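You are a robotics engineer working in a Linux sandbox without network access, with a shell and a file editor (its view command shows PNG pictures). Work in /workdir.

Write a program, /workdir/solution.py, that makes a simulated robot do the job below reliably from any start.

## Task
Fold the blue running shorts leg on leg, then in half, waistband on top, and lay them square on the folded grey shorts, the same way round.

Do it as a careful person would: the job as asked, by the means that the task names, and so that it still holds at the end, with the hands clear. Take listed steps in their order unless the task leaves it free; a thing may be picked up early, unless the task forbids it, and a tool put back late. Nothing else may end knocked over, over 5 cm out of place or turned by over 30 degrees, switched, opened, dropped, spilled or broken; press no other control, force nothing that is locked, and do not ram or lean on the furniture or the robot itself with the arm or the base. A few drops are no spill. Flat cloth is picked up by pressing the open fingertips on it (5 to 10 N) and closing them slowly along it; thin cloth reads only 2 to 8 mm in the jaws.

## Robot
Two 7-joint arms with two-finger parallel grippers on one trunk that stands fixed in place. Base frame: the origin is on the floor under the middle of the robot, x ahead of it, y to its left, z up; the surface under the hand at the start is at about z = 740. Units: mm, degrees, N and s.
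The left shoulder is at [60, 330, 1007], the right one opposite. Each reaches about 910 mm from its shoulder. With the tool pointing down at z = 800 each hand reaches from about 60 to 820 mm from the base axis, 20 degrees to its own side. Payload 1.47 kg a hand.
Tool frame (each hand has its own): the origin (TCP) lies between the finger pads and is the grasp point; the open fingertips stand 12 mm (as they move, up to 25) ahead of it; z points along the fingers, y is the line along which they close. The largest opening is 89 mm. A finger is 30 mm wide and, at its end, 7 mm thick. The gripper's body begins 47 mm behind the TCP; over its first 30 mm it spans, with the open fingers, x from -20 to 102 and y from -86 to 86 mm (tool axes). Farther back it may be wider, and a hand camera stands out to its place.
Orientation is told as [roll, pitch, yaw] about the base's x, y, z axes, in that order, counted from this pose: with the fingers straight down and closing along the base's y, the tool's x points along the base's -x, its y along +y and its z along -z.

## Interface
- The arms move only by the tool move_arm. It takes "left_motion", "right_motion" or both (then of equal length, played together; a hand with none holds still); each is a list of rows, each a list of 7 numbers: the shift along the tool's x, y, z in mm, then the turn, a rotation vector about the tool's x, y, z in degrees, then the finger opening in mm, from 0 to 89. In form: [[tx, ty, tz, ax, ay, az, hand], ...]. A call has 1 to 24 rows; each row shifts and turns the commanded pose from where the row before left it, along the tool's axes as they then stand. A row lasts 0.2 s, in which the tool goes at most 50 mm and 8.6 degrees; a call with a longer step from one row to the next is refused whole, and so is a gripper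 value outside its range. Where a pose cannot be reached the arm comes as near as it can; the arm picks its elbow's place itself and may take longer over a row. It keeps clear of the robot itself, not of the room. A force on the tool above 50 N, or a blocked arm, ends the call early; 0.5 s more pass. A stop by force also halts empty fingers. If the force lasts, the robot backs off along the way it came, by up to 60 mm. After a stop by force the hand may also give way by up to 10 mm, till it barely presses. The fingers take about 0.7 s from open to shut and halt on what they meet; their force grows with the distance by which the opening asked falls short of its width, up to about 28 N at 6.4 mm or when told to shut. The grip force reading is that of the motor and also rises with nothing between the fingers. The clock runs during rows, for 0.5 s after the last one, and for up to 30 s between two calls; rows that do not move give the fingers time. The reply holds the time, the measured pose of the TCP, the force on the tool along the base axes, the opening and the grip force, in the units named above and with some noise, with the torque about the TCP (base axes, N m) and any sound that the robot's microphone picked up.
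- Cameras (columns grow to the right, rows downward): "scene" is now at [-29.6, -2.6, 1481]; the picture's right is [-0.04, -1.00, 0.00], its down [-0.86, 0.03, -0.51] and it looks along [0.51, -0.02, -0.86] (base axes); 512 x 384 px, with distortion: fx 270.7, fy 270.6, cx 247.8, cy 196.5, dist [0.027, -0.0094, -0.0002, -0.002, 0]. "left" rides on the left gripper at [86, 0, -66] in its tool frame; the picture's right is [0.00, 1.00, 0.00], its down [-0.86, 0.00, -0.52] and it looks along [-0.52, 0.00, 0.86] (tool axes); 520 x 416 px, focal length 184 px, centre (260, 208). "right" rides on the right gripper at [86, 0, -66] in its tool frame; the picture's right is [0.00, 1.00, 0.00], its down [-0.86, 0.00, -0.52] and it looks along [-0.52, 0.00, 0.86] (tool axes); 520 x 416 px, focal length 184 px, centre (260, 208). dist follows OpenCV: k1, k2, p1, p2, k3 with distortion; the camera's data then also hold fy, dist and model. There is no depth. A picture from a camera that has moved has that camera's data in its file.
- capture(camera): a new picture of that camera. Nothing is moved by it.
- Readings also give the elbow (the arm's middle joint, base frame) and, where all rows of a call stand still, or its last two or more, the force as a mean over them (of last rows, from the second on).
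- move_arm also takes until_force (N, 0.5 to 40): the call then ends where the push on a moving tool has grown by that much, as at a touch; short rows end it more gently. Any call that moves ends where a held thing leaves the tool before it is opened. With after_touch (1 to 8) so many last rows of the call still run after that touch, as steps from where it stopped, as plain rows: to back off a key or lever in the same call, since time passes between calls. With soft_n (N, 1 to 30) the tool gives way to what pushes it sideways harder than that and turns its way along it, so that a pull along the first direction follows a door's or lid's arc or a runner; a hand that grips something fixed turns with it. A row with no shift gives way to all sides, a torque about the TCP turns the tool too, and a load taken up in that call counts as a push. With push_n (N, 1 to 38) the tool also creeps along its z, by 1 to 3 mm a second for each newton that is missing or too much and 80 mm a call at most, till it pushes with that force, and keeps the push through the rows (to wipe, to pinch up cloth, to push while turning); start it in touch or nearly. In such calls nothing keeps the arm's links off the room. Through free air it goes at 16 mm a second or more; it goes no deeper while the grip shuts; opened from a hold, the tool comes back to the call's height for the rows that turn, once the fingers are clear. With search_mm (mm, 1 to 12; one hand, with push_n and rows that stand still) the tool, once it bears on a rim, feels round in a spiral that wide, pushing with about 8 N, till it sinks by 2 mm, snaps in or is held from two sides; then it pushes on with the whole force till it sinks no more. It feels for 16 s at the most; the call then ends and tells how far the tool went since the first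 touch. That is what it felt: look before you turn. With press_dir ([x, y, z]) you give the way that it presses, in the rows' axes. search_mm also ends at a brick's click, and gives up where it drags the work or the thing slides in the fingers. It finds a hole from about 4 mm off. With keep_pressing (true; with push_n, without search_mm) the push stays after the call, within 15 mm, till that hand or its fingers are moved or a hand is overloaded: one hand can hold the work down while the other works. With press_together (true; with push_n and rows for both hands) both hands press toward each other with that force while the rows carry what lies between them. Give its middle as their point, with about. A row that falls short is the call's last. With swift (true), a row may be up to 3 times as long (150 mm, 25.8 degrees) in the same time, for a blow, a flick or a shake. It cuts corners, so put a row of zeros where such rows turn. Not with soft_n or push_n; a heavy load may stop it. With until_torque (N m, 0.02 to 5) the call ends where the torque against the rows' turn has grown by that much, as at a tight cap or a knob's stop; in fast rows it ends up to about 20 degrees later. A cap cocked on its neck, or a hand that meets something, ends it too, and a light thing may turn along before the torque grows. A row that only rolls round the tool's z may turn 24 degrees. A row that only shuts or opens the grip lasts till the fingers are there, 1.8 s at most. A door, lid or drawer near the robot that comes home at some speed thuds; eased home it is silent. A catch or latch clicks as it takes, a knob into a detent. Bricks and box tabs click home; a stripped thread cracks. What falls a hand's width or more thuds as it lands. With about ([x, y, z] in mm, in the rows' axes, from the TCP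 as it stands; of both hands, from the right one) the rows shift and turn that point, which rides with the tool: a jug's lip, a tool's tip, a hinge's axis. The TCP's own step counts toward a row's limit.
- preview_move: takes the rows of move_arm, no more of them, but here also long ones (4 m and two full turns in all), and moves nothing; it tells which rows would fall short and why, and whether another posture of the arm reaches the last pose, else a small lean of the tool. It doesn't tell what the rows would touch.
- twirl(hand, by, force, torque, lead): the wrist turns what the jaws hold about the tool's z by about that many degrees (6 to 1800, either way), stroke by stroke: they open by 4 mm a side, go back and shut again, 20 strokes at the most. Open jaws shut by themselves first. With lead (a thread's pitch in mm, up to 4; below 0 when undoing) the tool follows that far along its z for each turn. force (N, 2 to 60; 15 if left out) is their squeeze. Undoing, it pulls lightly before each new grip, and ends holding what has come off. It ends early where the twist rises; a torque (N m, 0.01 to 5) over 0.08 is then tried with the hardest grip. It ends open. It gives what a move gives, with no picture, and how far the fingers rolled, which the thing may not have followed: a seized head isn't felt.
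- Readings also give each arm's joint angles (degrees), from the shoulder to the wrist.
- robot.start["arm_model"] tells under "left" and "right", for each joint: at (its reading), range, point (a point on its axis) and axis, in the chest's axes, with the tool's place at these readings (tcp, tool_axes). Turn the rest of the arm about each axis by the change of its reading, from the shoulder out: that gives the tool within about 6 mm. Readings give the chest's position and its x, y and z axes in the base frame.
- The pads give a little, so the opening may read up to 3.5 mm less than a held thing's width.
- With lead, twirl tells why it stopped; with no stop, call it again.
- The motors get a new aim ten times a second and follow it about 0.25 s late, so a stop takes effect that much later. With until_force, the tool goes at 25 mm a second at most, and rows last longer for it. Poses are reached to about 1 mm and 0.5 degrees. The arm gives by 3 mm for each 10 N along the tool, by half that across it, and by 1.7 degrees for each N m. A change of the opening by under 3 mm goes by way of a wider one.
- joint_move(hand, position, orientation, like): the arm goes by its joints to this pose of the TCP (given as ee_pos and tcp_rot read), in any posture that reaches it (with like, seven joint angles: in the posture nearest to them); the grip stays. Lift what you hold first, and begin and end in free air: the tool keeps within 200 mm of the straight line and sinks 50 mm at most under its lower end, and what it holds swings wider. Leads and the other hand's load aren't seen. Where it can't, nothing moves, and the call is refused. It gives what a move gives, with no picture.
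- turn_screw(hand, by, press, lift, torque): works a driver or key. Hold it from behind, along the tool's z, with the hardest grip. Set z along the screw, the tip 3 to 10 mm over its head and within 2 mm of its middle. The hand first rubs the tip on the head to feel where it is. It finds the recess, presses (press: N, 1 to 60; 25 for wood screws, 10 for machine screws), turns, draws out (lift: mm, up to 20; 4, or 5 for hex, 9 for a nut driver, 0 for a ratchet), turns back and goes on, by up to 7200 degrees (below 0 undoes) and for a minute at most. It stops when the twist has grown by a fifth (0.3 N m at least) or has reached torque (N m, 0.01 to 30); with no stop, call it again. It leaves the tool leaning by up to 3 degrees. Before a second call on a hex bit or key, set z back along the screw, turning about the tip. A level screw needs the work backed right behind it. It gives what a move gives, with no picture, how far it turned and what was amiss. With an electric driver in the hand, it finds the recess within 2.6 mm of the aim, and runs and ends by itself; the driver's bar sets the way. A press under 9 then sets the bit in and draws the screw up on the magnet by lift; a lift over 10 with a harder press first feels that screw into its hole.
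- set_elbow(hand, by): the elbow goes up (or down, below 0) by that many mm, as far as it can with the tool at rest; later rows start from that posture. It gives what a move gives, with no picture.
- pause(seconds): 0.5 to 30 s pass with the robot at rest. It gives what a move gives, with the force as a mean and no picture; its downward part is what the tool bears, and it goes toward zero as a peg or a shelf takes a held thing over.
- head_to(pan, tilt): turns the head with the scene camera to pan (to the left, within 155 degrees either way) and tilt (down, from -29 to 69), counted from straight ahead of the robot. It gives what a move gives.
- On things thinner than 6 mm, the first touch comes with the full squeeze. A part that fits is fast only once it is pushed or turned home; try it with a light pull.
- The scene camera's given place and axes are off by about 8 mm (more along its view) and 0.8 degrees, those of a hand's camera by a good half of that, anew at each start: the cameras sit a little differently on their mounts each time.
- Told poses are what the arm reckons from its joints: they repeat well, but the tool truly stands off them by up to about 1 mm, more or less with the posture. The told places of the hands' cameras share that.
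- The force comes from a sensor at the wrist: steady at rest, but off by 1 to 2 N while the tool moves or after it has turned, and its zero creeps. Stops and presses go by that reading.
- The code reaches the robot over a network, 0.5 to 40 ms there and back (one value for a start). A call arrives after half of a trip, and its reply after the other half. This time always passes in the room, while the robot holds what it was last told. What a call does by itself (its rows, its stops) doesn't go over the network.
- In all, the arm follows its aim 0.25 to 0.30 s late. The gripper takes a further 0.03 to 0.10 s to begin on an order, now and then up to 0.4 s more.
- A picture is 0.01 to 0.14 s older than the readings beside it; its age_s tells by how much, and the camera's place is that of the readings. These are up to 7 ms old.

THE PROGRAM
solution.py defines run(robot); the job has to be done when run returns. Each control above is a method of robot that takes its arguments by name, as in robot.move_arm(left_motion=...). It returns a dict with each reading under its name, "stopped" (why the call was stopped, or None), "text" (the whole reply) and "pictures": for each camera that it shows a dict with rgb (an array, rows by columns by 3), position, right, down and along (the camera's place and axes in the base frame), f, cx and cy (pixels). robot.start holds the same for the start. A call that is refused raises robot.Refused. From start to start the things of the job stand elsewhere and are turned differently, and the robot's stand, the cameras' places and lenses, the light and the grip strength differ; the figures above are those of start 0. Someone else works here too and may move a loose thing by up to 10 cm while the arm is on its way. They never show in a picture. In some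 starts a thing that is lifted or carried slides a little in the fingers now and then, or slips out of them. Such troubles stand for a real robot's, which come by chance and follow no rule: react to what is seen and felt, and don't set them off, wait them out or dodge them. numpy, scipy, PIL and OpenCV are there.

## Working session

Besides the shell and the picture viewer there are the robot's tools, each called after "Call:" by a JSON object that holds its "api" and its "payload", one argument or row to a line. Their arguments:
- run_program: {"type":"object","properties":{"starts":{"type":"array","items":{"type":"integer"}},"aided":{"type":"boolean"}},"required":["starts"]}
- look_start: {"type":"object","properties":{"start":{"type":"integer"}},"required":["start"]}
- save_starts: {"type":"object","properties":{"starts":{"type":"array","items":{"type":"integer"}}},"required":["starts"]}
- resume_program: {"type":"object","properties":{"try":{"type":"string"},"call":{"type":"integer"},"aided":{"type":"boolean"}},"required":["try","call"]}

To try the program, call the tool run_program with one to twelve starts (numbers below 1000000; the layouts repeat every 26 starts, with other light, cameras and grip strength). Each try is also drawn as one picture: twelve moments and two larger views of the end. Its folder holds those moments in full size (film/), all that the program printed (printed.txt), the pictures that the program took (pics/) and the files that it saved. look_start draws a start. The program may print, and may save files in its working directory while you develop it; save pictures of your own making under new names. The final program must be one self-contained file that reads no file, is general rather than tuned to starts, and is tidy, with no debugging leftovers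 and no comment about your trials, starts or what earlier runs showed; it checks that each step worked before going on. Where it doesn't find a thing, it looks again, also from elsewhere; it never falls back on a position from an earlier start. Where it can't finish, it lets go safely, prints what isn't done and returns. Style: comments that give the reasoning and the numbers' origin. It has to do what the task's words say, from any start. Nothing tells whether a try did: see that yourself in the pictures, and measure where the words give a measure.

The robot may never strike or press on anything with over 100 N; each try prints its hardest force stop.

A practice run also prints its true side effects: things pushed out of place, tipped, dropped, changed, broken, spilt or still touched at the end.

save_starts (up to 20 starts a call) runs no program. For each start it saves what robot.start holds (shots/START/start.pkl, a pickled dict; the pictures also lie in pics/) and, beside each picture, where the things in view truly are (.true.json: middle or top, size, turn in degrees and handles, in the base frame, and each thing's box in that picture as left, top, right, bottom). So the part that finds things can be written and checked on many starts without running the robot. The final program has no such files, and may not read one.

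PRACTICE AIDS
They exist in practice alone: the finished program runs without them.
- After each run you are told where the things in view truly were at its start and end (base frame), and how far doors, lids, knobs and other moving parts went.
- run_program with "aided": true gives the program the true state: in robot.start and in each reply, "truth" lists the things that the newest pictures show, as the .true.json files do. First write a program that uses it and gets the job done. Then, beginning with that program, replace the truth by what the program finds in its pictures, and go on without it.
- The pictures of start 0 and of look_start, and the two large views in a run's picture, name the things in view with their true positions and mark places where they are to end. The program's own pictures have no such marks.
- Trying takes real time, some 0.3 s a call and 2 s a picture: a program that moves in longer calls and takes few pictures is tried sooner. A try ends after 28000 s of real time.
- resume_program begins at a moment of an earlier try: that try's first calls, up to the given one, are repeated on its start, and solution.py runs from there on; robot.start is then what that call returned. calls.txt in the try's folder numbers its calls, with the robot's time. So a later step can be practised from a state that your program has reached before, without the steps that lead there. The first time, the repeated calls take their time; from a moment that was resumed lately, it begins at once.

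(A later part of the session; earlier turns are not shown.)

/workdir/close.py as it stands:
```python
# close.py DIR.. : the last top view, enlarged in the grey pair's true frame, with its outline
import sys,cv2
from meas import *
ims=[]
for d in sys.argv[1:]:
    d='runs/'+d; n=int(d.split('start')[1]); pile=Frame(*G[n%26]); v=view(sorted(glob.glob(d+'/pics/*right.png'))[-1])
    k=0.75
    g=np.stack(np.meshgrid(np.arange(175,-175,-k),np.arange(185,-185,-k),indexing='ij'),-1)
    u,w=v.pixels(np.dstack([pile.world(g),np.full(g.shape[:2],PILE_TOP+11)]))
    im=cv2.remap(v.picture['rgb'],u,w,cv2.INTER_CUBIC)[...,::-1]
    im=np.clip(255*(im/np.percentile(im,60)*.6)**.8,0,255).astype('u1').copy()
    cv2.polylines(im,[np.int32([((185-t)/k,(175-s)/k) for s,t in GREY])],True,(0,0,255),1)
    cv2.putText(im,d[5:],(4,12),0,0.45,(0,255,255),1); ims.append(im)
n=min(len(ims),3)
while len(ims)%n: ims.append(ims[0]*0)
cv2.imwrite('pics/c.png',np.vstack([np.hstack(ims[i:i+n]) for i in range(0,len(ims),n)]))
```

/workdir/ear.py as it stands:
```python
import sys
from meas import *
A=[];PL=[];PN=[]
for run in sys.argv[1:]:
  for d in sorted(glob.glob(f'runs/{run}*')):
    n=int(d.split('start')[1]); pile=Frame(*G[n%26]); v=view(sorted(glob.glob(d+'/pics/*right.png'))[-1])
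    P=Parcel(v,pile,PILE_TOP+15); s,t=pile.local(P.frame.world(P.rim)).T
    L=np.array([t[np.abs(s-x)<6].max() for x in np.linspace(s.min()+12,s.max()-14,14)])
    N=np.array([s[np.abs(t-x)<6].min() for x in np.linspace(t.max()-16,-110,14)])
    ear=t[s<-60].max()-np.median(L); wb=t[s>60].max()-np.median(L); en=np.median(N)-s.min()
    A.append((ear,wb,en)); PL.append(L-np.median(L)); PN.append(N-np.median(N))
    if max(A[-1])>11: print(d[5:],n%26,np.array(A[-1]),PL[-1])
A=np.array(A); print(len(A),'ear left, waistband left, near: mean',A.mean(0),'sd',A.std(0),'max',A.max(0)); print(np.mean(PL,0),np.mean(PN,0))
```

View /workdir/runs/038_start534/film.png

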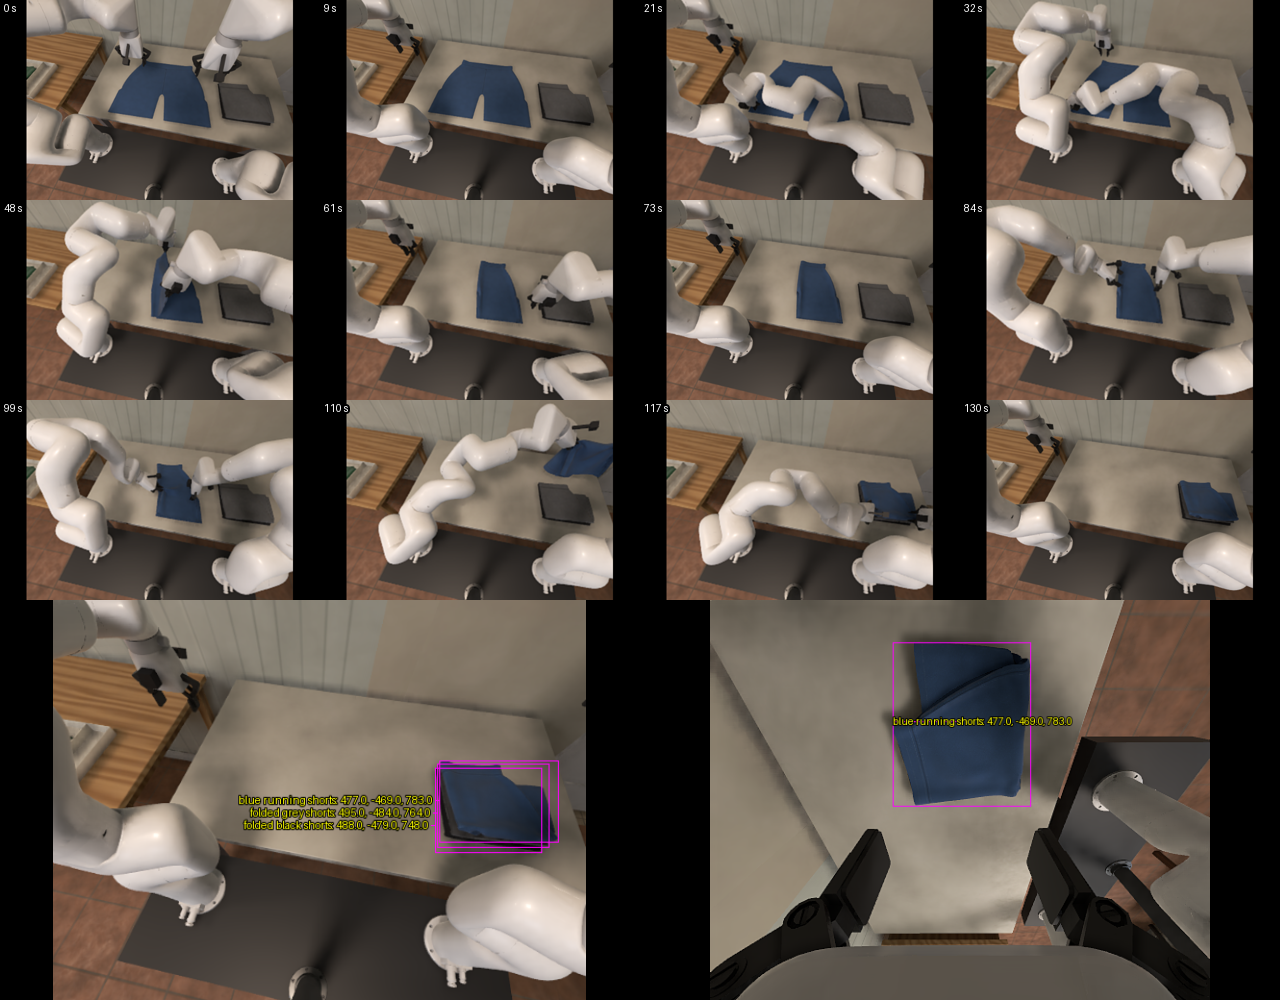

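Call:
{"api": "run_program", "payload": {
  "starts": [542,543,544,545,546,547,548,549,550,551,552,553]
}}

```text
start 542: the program ran to its end; ended at 137 s after 70 calls; force stops 0; side effects: none; picture: runs/039_start542/film.png
truly, at the start (base frame, mm): blue running shorts middle [503.0, 10.0, 743.0], its own corners (two of the hem, then the upper outer ends) [[254.0, 319.0, 746.0], [276.0, -315.0, 746.0], [751.0, -180.0, 747.0], [737.0, 212.0, 751.0]], the middle of its top edge [745.0, 18.0, 742.0], 100% lying open; folded grey shorts middle [501.0, -519.0, 764.0], turned -76.0 degrees; folded black shorts middle [494.0, -515.0, 748.0], turned -78.0 degrees
truly, at the end (base frame, mm): blue running shorts middle [480.0, -501.0, 781.0], its own corners (two of the hem, then the upper outer ends) [[589.0, -648.0, 774.0], [603.0, -636.0, 779.0], [643.0, -499.0, 774.0], [639.0, -518.0, 784.0]], the middle of its top edge [590.0, -337.0, 795.0], 31% lying open; folded grey shorts middle [501.0, -519.0, 764.0], turned -76.0 degrees; folded black shorts middle [494.0, -515.0, 748.0], turned -78.0 degrees

start 543: the program ran to its end; ended at 127 s after 70 calls; force stops 0; side effects: none; picture: runs/039_start543/film.png
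truly, at the start (base frame, mm): blue running shorts middle [503.0, 10.0, 743.0], its own corners (two of the hem, then the upper outer ends) [[254.0, 319.0, 746.0], [276.0, -315.0, 746.0], [751.0, -180.0, 747.0], [737.0, 212.0, 751.0]], the middle of its top edge [745.0, 18.0, 742.0], 100% lying open
truly, at the end (base frame, mm): blue running shorts middle [389.0, -493.0, 781.0], its own corners (two of the hem, then the upper outer ends) [[463.0, -666.0, 773.0], [472.0, -652.0, 780.0], [542.0, -535.0, 775.0], [535.0, -553.0, 784.0]], the middle of its top edge [537.0, -367.0, 796.0], 32% lying open; folded grey shorts middle [403.0, -515.0, 764.0], turned -91.0 degrees; folded black shorts middle [397.0, -509.0, 748.0], turned -94.0 degrees

start 544: the program ran to its end; ended at 144 s after 70 calls; force stops 0; side effects: none; picture: runs/039_start544/film.png
truly, at the start (base frame, mm): blue running shorts middle [503.0, -40.0, 743.0], its own corners (two of the hem, then the upper outer ends) [[254.0, 269.0, 746.0], [276.0, -365.0, 746.0], [751.0, -230.0, 747.0], [737.0, 162.0, 751.0]], the middle of its top edge [745.0, -32.0, 742.0], 100% lying open; folded grey shorts middle [483.0, -581.0, 764.0], turned -94.0 degrees; folded black shorts middle [478.0, -575.0, 748.0], turned -96.0 degrees
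truly, at the end (base frame, mm): blue running shorts middle [466.0, -560.0, 782.0], its own corners (two of the hem, then the upper outer ends) [[518.0, -711.0, 774.0], [547.0, -717.0, 777.0], [622.0, -615.0, 776.0], [614.0, -621.0, 790.0]], the middle of its top edge [622.0, -432.0, 790.0], 32% lying open; folded grey shorts middle [483.0, -581.0, 764.0], turned -94.0 degrees; folded black shorts middle [478.0, -575.0, 748.0], turned -96.0 degrees

start 545: the program ran to its end; ended at 138 s after 70 calls; force stops 0; side effects: none; picture: runs/039_start545/film.png
truly, at the start (base frame, mm): blue running shorts middle [503.0, 10.0, 743.0], its own corners (two of the hem, then the upper outer ends) [[254.0, 319.0, 746.0], [276.0, -315.0, 746.0], [751.0, -180.0, 747.0], [737.0, 212.0, 751.0]], the middle of its top edge [745.0, 18.0, 742.0], 100% lying open; folded grey shorts middle [449.0, -485.0, 764.0], turned -89.0 degrees; folded black shorts middle [443.0, -480.0, 748.0], turned -91.0 degrees
truly, at the end (base frame, mm): blue running shorts middle [433.0, -468.0, 781.0], its own corners (two of the hem, then the upper outer ends) [[502.0, -645.0, 770.0], [517.0, -629.0, 777.0], [587.0, -519.0, 774.0], [583.0, -522.0, 788.0]], the middle of its top edge [580.0, -336.0, 793.0], 31% lying open; folded grey shorts middle [449.0, -485.0, 764.0], turned -89.0 degrees; folded black shorts middle [443.0, -480.0, 748.0], turned -91.0 degrees

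start 546: the program ran to its end; ended at 140 s after 70 calls; force stops 0; side effects: none; picture: runs/039_start546/film.png
truly, at the start (base frame, mm): blue running shorts middle [503.0, 10.0, 743.0], its own corners (two of the hem, then the upper outer ends) [[254.0, 319.0, 746.0], [276.0, -315.0, 746.0], [751.0, -180.0, 747.0], [737.0, 212.0, 751.0]], the middle of its top edge [745.0, 18.0, 742.0], 100% lying open; folded grey shorts middle [441.0, -531.0, 764.0], turned -106.0 degrees; folded black shorts middle [437.0, -524.0, 748.0], turned -108.0 degrees
truly, at the end (base frame, mm): blue running shorts middle [430.0, -509.0, 781.0], its own corners (two of the hem, then the upper outer ends) [[443.0, -684.0, 773.0], [467.0, -694.0, 778.0], [574.0, -587.0, 775.0], [562.0, -595.0, 785.0]], the middle of its top edge [606.0, -413.0, 793.0], 32% lying open; folded grey shorts middle [441.0, -531.0, 764.0], turned -106.0 degrees; folded black shorts middle [437.0, -524.0, 748.0], turned -108.0 degrees

start 547: the program ran to its end; ended at 138 s after 70 calls; force stops 0; side effects: none; picture: runs/039_start547/film.png
truly, at the start (base frame, mm): blue running shorts middle [503.0, 10.0, 743.0], its own corners (two of the hem, then the upper outer ends) [[254.0, 319.0, 746.0], [276.0, -315.0, 746.0], [751.0, -180.0, 747.0], [737.0, 212.0, 751.0]], the middle of its top edge [745.0, 18.0, 742.0], 100% lying open; folded grey shorts middle [497.0, -518.0, 764.0], turned -86.0 degrees; folded black shorts middle [491.0, -513.0, 748.0], turned -88.0 degrees
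truly, at the end (base frame, mm): blue running shorts middle [484.0, -499.0, 781.0], its own corners (two of the hem, then the upper outer ends) [[573.0, -665.0, 769.0], [593.0, -643.0, 771.0], [634.0, -537.0, 774.0], [634.0, -544.0, 785.0]], the middle of its top edge [617.0, -358.0, 791.0], 31% lying open; folded grey shorts middle [497.0, -518.0, 764.0], turned -86.0 degrees; folded black shorts middle [491.0, -513.0, 748.0], turned -88.0 degrees

start 548: the program ran to its end; ended at 145 s after 80 calls; force stops 0; side effects: none; picture: runs/039_start548/film.png
truly, at the start (base frame, mm): blue running shorts middle [503.0, 10.0, 743.0], its own corners (two of the hem, then the upper outer ends) [[254.0, 319.0, 746.0], [276.0, -315.0, 746.0], [751.0, -180.0, 747.0], [737.0, 212.0, 751.0]], the middle of its top edge [745.0, 18.0, 742.0], 100% lying open; folded grey shorts middle [557.0, -519.0, 764.0], turned -102.0 degrees; folded black shorts middle [553.0, -512.0, 748.0], turned -105.0 degrees
truly, at the end (base frame, mm): blue running shorts middle [546.0, -495.0, 782.0], its own corners (two of the hem, then the upper outer ends) [[553.0, -668.0, 773.0], [588.0, -676.0, 776.0], [695.0, -573.0, 775.0], [683.0, -575.0, 789.0]], the middle of its top edge [718.0, -389.0, 785.0], 31% lying open; folded grey shorts middle [557.0, -519.0, 764.0], turned -102.0 degrees; folded black shorts middle [553.0, -512.0, 748.0], turned -105.0 degrees

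start 549: the program ran to its end; ended at 127 s after 70 calls; force stops 0; side effects: none; picture: runs/039_start549/film.png
truly, at the start (base frame, mm): blue running shorts middle [503.0, 10.0, 743.0], its own corners (two of the hem, then the upper outer ends) [[254.0, 319.0, 746.0], [276.0, -315.0, 746.0], [751.0, -180.0, 747.0], [737.0, 212.0, 751.0]], the middle of its top edge [745.0, 18.0, 742.0], 100% lying open; folded grey shorts middle [484.0, -513.0, 764.0], turned -77.0 degrees; folded black shorts middle [477.0, -509.0, 748.0], turned -80.0 degrees
truly, at the end (base frame, mm): blue running shorts middle [463.0, -501.0, 780.0], its own corners (two of the hem, then the upper outer ends) [[564.0, -653.0, 773.0], [582.0, -631.0, 776.0], [621.0, -522.0, 774.0], [621.0, -531.0, 783.0]], the middle of its top edge [586.0, -347.0, 792.0], 32% lying open; folded grey shorts middle [484.0, -513.0, 764.0], turned -77.0 degrees; folded black shorts middle [477.0, -509.0, 748.0], turned -80.0 degrees

start 550: the program ran to its end; ended at 141 s after 71 calls; force stops 0; side effects: none; picture: runs/039_start550/film.png
truly, at the start (base frame, mm): blue running shorts middle [503.0, 10.0, 743.0], its own corners (two of the hem, then the upper outer ends) [[254.0, 319.0, 746.0], [276.0, -315.0, 746.0], [751.0, -180.0, 747.0], [737.0, 212.0, 751.0]], the middle of its top edge [745.0, 18.0, 742.0], 100% lying open
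truly, at the end (base frame, mm): blue running shorts middle [420.0, -503.0, 781.0], its own corners (two of the hem, then the upper outer ends) [[528.0, -652.0, 775.0], [544.0, -638.0, 779.0], [583.0, -502.0, 775.0], [578.0, -519.0, 783.0]], the middle of its top edge [529.0, -339.0, 794.0], 32% lying open; folded grey shorts middle [442.0, -521.0, 764.0], turned -75.0 degrees; folded black shorts middle [435.0, -517.0, 748.0], turned -78.0 degrees

start 551: the program ran to its end; ended at 134 s after 70 calls; force stops 0; side effects: none; picture: runs/039_start551/film.png
truly, at the start (base frame, mm): blue running shorts middle [503.0, -40.0, 743.0], its own corners (two of the hem, then the upper outer ends) [[254.0, 269.0, 746.0], [276.0, -365.0, 746.0], [751.0, -230.0, 747.0], [737.0, 162.0, 751.0]], the middle of its top edge [745.0, -32.0, 742.0], 100% lying open; folded grey shorts middle [425.0, -569.0, 764.0], turned -75.0 degrees; folded black shorts middle [418.0, -565.0, 748.0], turned -77.0 degrees
truly, at the end (base frame, mm): blue running shorts middle [404.0, -555.0, 780.0], its own corners (two of the hem, then the upper outer ends) [[514.0, -708.0, 771.0], [525.0, -682.0, 777.0], [568.0, -558.0, 775.0], [565.0, -574.0, 783.0]], the middle of its top edge [519.0, -394.0, 795.0], 32% lying open; folded grey shorts middle [425.0, -569.0, 764.0], turned -75.0 degrees; folded black shorts middle [418.0, -565.0, 748.0], turned -77.0 degrees

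start 552: the program ran to its end; ended at 137 s after 70 calls; force stops 0; side effects: none; picture: runs/039_start552/film.png
truly, at the start (base frame, mm): blue running shorts middle [503.0, 10.0, 743.0], its own corners (two of the hem, then the upper outer ends) [[254.0, 319.0, 746.0], [276.0, -315.0, 746.0], [751.0, -180.0, 747.0], [737.0, 212.0, 751.0]], the middle of its top edge [745.0, 18.0, 742.0], 100% lying open
truly, at the end (base frame, mm): blue running shorts middle [504.0, -504.0, 781.0], its own corners (two of the hem, then the upper outer ends) [[562.0, -687.0, 766.0], [589.0, -664.0, 776.0], [662.0, -548.0, 776.0], [655.0, -557.0, 786.0]], the middle of its top edge [655.0, -371.0, 794.0], 32% lying open; folded grey shorts middle [523.0, -526.0, 764.0], turned -91.0 degrees; folded black shorts middle [517.0, -520.0, 748.0], turned -94.0 degrees

start 553: the program ran to its end; ended at 131 s after 70 calls; force stops 0; side effects: none; picture: runs/039_start553/film.png
truly, at the start (base frame, mm): blue running shorts middle [503.0, 10.0, 743.0], its own corners (two of the hem, then the upper outer ends) [[254.0, 319.0, 746.0], [276.0, -315.0, 746.0], [751.0, -180.0, 747.0], [737.0, 212.0, 751.0]], the middle of its top edge [745.0, 18.0, 742.0], 100% lying open; folded grey shorts middle [459.0, -537.0, 764.0], turned -106.0 degrees; folded black shorts middle [455.0, -530.0, 748.0], turned -109.0 degrees
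truly, at the end (base frame, mm): blue running shorts middle [450.0, -515.0, 782.0], its own corners (two of the hem, then the upper outer ends) [[481.0, -684.0, 774.0], [503.0, -693.0, 769.0], [580.0, -608.0, 777.0], [575.0, -605.0, 792.0]], the middle of its top edge [628.0, -426.0, 787.0], 31% lying open; folded grey shorts middle [459.0, -537.0, 764.0], turned -106.0 degrees; folded black shorts middle [455.0, -530.0, 748.0], turned -109.0 degrees
```

```bash
cd /workdir; cat runs/039*/printed.txt; TRUE=1 python3 meas.py 039; python3 ear.py 039; sed -i 's/k=0.75/k=float(os.environ.get("K",0.75))/; s/n=min(len(ims),3)/n=min(len(ims),3 if k<1 else 4)/' close.py; K=1.1 python3 close.py $(cd runs; ls -d 039*)
```

```text
039           near right far left|dL  dW |wbL wbR hem|nearL nearR|leftF leftN hip|poly hull area
art542  22     2    6    2    3    0   -3   -4    4    8   -7    4    7   -1    4    8    7   73 [501.0, -519.0] 14
art543  23    -4    6   -4    5    0   -1   -6   -2    4  -13    2    9    1    4   12   12   73 [403, -515] -1
art544  24    -8    6   -2    5    6   -1  -10    0   14  -17   -2    9    3    6   16   16   74 [483.0, -581.0] -4
art545  25    -6   -4   -4   -3    2    1   -4   -4   -4  -13   -6   -7   -3   -4   12   12   73 [449.0, -485.0] 1
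art546   0    -4    2    4    9    8    7   -6    6    8  -13    4   13   -5   10   13   13   74 [441.0, -531.0] -16
art547   1     2    6    0   -1   -2   -7   -2    2   24   -7    8    3   -3    4   24   13   73 [497.0, -518.0] 4
art548   2    -4    0    4   -1    8   -1   -6    6    0   -9   -4    3   -7    6    9    9   73 [557, -519] -12
art549   3    -6   -0   -2   -3    4   -3   -2   -6    4  -13   -6  -11   -3   -8   12   12   73 [484.0, -513.0] 13
art550   4    -2    4    0    1    2   -3   -6    2    6  -11    0    5   -9    4   10   10   73 [442.0, -521.0] 15
art551   5    -2   -4    0   -7    2   -3   -2    2    4   -9    2   -3  -15   -2   12   12   74 [425.0, -569.0] 15
art552   6    -6   -4   -6    1    0    5  -10   -4    0  -15   -2    5   -7    6   14   14   74 [523.0, -526.0] -1
art553   7    -0   10    0    9    0   -1    0    0   20   -9    8    3    9    6   20   13   74 [459.0, -537.0] -16
mean          -3    2   -1    2    3   -1   -5    1    7  -11    1    3   -3    3   13   12   73
sd             3    5    3    5    3    4    3    4    8    3    5    7    6    5    4    2    1
039_start546 0 [-1. 13.  6.] [-1. -3. -5. -5. -5. -5. -3.  1.  3.  7.  9. 11. 13. 13.]
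039_start549 3 [12.  0.  2.] [12. 10.  6.  4.  2. -0.  0.  0. -0. -0. -0.  0.  0. -0.]
12 ear left, waistband left, near: mean [4. 6. 4.] sd [5. 4. 2.] max [12. 13.  6.]
[ 3.  2. -1. -2. -3. -3. -2. -1.  0.  2.  4.  5.  5.  6.] [ 1. -3. -3. -2. -1. -0. -0.  1.  1.  1.  0. -0.  0.  1.]
```

View /workdir/pics/c.png

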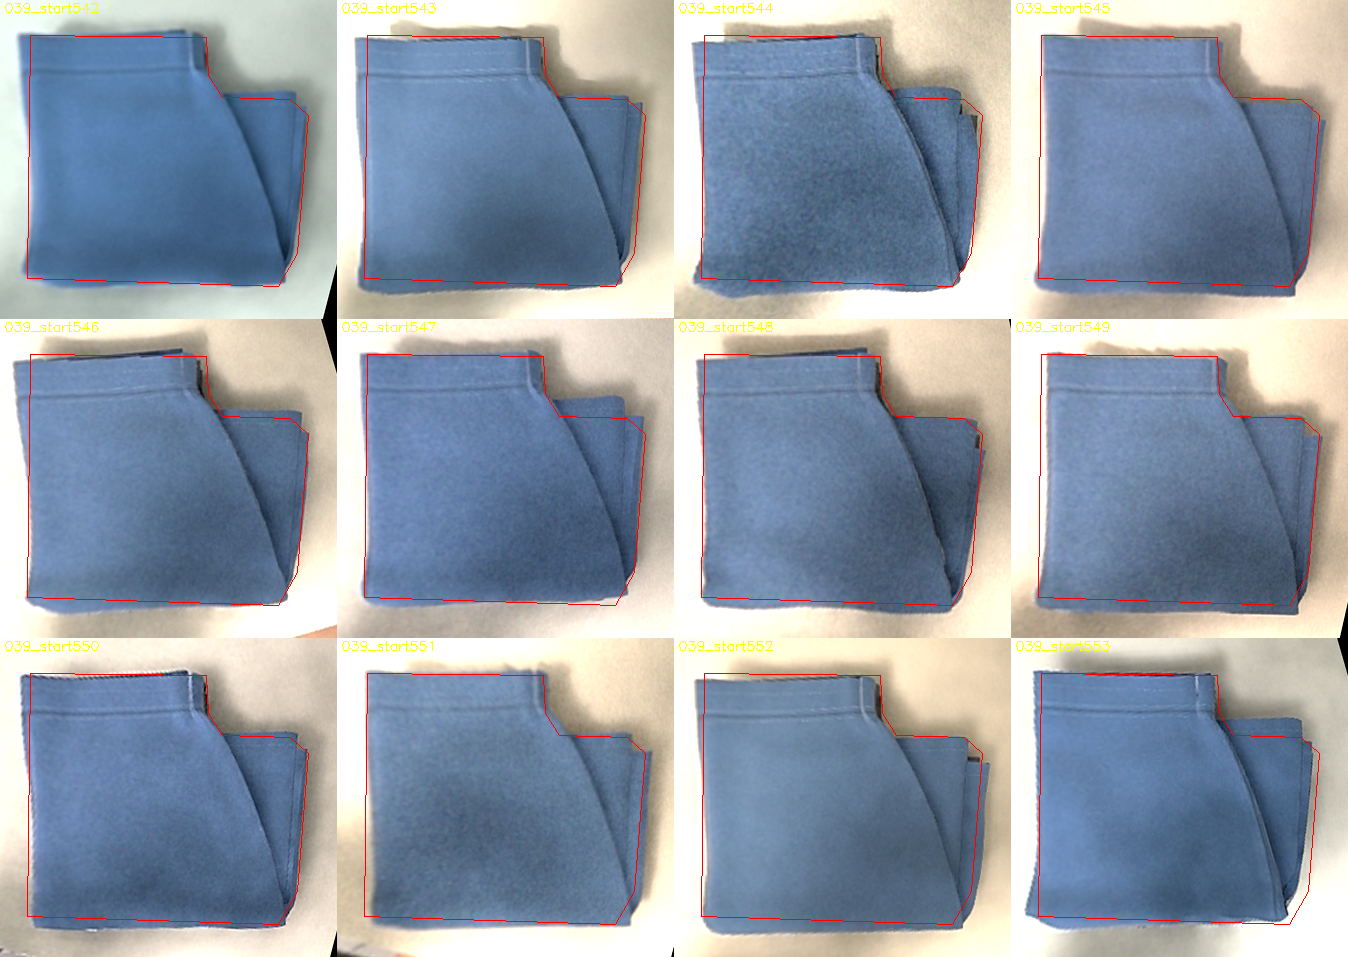

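```bash
cd /workdir && cmp solution.py dev/final_038.py && python3 - <<'E'
import difflib
rd=lambda d:[l.split() for l in open(f'runs/{d}/calls.txt') if l[0].isdigit()]
ref=rd('039_start542')
for d in ('038_start534','038_start537','039_start548','039_start550'):
    c=rd(d)
    for op,a,b,i,j in difflib.SequenceMatcher(None,[x[3] for x in ref],[x[3] for x in c],autojunk=False).get_opcodes():
        if op!='equal': print(d,op,[' '.join(x) for x in c[max(0,i-7):j+2]])
E
ls runs/039_start548/pics/*.png | xargs -n1 basename | tr '\n' ' '
```

```text
038_start534 insert ['1 3.2 s joint_move', '2 7.9 s joint_move', '3 8.9 s move_arm', '4 8.9 s capture', '5 8.9 s capture', '6 8.9 s capture', '7 11.7 s joint_move', '8 13.4 s joint_move', '9 15.3 s move_arm']
038_start537 insert ['1 3.4 s joint_move', '2 8.8 s joint_move', '3 9.9 s joint_move']
039_start548 insert ['64 121.9 s move_arm', '65 125.4 s joint_move', '66 126.3 s move_arm', '67 127.4 s joint_move', '68 129.0 s move_arm', '69 130.5 s joint_move', '70 130.6 s capture', '71 132.7 s joint_move', '72 133.9 s move_arm', '73 135.3 s move_arm', '74 137.6 s move_arm', '75 139.2 s move_arm', '76 140.1 s move_arm', '77 141.5 s move_arm', '78 142.6 s move_arm', '79 144.7 s joint_move', '80 144.7 s capture']
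039_start550 insert ['52 95.7 s move_arm', '53 98.3 s move_arm', '54 102.0 s move_arm', '55 104.1 s move_arm', '56 108.4 s move_arm', '57 110.0 s move_arm', '58 112.5 s move_arm', '59 116.9 s move_arm', '60 117.0 s capture', '61 121.1 s move_arm']
000_left.png 000_right.png 000_scene.png 005_left.png 006_right.png 007_scene.png 012_right.png 022_left.png 030_right.png 031_left.png 044_right.png 049_scene.png 051_right.png 053_right.png 075_scene.png 089_right.png 100_right.png 
```

Call:
{"api": "run_program", "payload": {
  "starts": [554,555]
}}

```text
start 554: the program ran to its end; ended at 134 s after 70 calls; force stops 0; side effects: none; picture: runs/040_start554/film.png
truly, at the start (base frame, mm): blue running shorts middle [503.0, 110.0, 743.0], its own corners (two of the hem, then the upper outer ends) [[254.0, 419.0, 746.0], [276.0, -215.0, 746.0], [751.0, -80.0, 747.0], [737.0, 312.0, 751.0]], the middle of its top edge [745.0, 118.0, 742.0], 100% lying open; folded grey shorts middle [408.0, -393.0, 764.0], turned -90.0 degrees; folded black shorts middle [402.0, -387.0, 748.0], turned -93.0 degrees
truly, at the end (base frame, mm): blue running shorts middle [393.0, -373.0, 781.0], its own corners (two of the hem, then the upper outer ends) [[462.0, -543.0, 772.0], [476.0, -532.0, 783.0], [542.0, -422.0, 775.0], [534.0, -439.0, 788.0]], the middle of its top edge [543.0, -252.0, 796.0], 31% lying open; folded grey shorts middle [408.0, -393.0, 764.0], turned -90.0 degrees; folded black shorts middle [402.0, -387.0, 748.0], turned -93.0 degrees

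start 555: the program ran to its end; ended at 133 s after 70 calls; force stops 0; side effects: none; picture: runs/040_start555/film.png
truly, at the start (base frame, mm): blue running shorts middle [503.0, 10.0, 743.0], its own corners (two of the hem, then the upper outer ends) [[254.0, 319.0, 746.0], [276.0, -315.0, 746.0], [751.0, -180.0, 747.0], [737.0, 212.0, 751.0]], the middle of its top edge [745.0, 18.0, 742.0], 100% lying open; folded grey shorts middle [533.0, -504.0, 764.0], turned -78.0 degrees; folded black shorts middle [526.0, -500.0, 748.0], turned -81.0 degrees
truly, at the end (base frame, mm): blue running shorts middle [513.0, -488.0, 780.0], its own corners (two of the hem, then the upper outer ends) [[615.0, -649.0, 773.0], [631.0, -632.0, 778.0], [671.0, -504.0, 774.0], [670.0, -510.0, 786.0]], the middle of its top edge [630.0, -327.0, 792.0], 32% lying open; folded grey shorts middle [533.0, -504.0, 764.0], turned -78.0 degrees; folded black shorts middle [526.0, -500.0, 748.0], turned -81.0 degrees
```

```bash
cd /workdir && cat runs/040*/printed.txt; TRUE=1 python3 meas.py 040; python3 ear.py 040; python3 close.py $(cd runs; ls -d 040*); python3 -m pyflakes solution.py; grep -n -i -E "open\(|truth|start [0-9]|trial|debug" solution.py
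```

```text
040           near right far left|dL  dW |wbL wbR hem|nearL nearR|leftF leftN hip|poly hull area
art554   8     2    2    2   -3    0   -5    2   -4    6   -5    2   -5   -3   -8    8    6   71 [408.0, -393.0] 0
art555   9     2    2   -4   -1   -6   -3   -4   -2    4   -7    4    3   -3    8    6    6   72 [533.0, -504.0] 12
mean           2    2   -1   -2   -3   -4   -1   -3    5   -6    3   -1   -3   -0    7    6   72
sd             0    0    3    1    3    1    3    1    1    1    1    4    0    8    1    0    0
2 ear left, waistband left, near: mean [4. 4. 3.] sd [2. 2. 1.] max [6. 5. 4.]
[ 4.  4.  2. -2. -2. -4. -4. -2. -1.  0.  2.  3.  2.  2.] [-1. -2. -1. -1. -0.  0.  0.  0.  0.  0. -1. -1. -2. -2.]
404:def find_open(view):
703:            shorts = find_open(view)
python3.13: No module named pyflakes
```

View /workdir/pics/c.png

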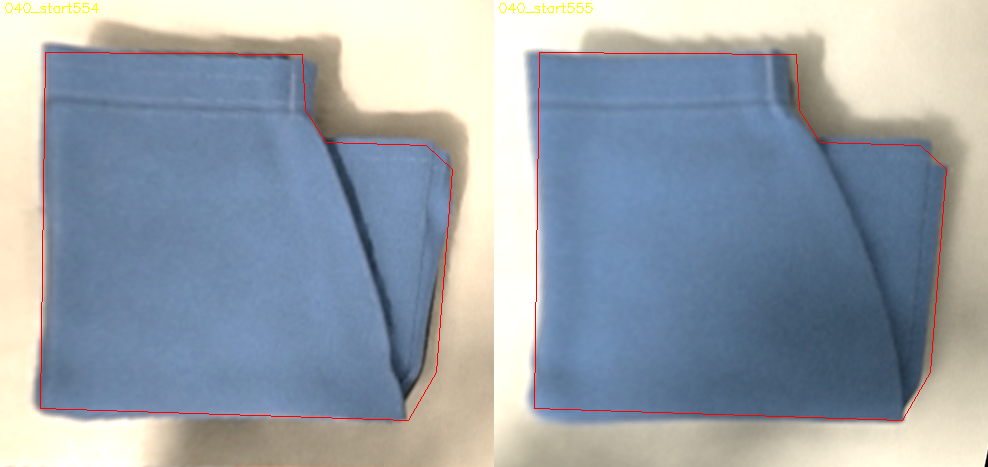

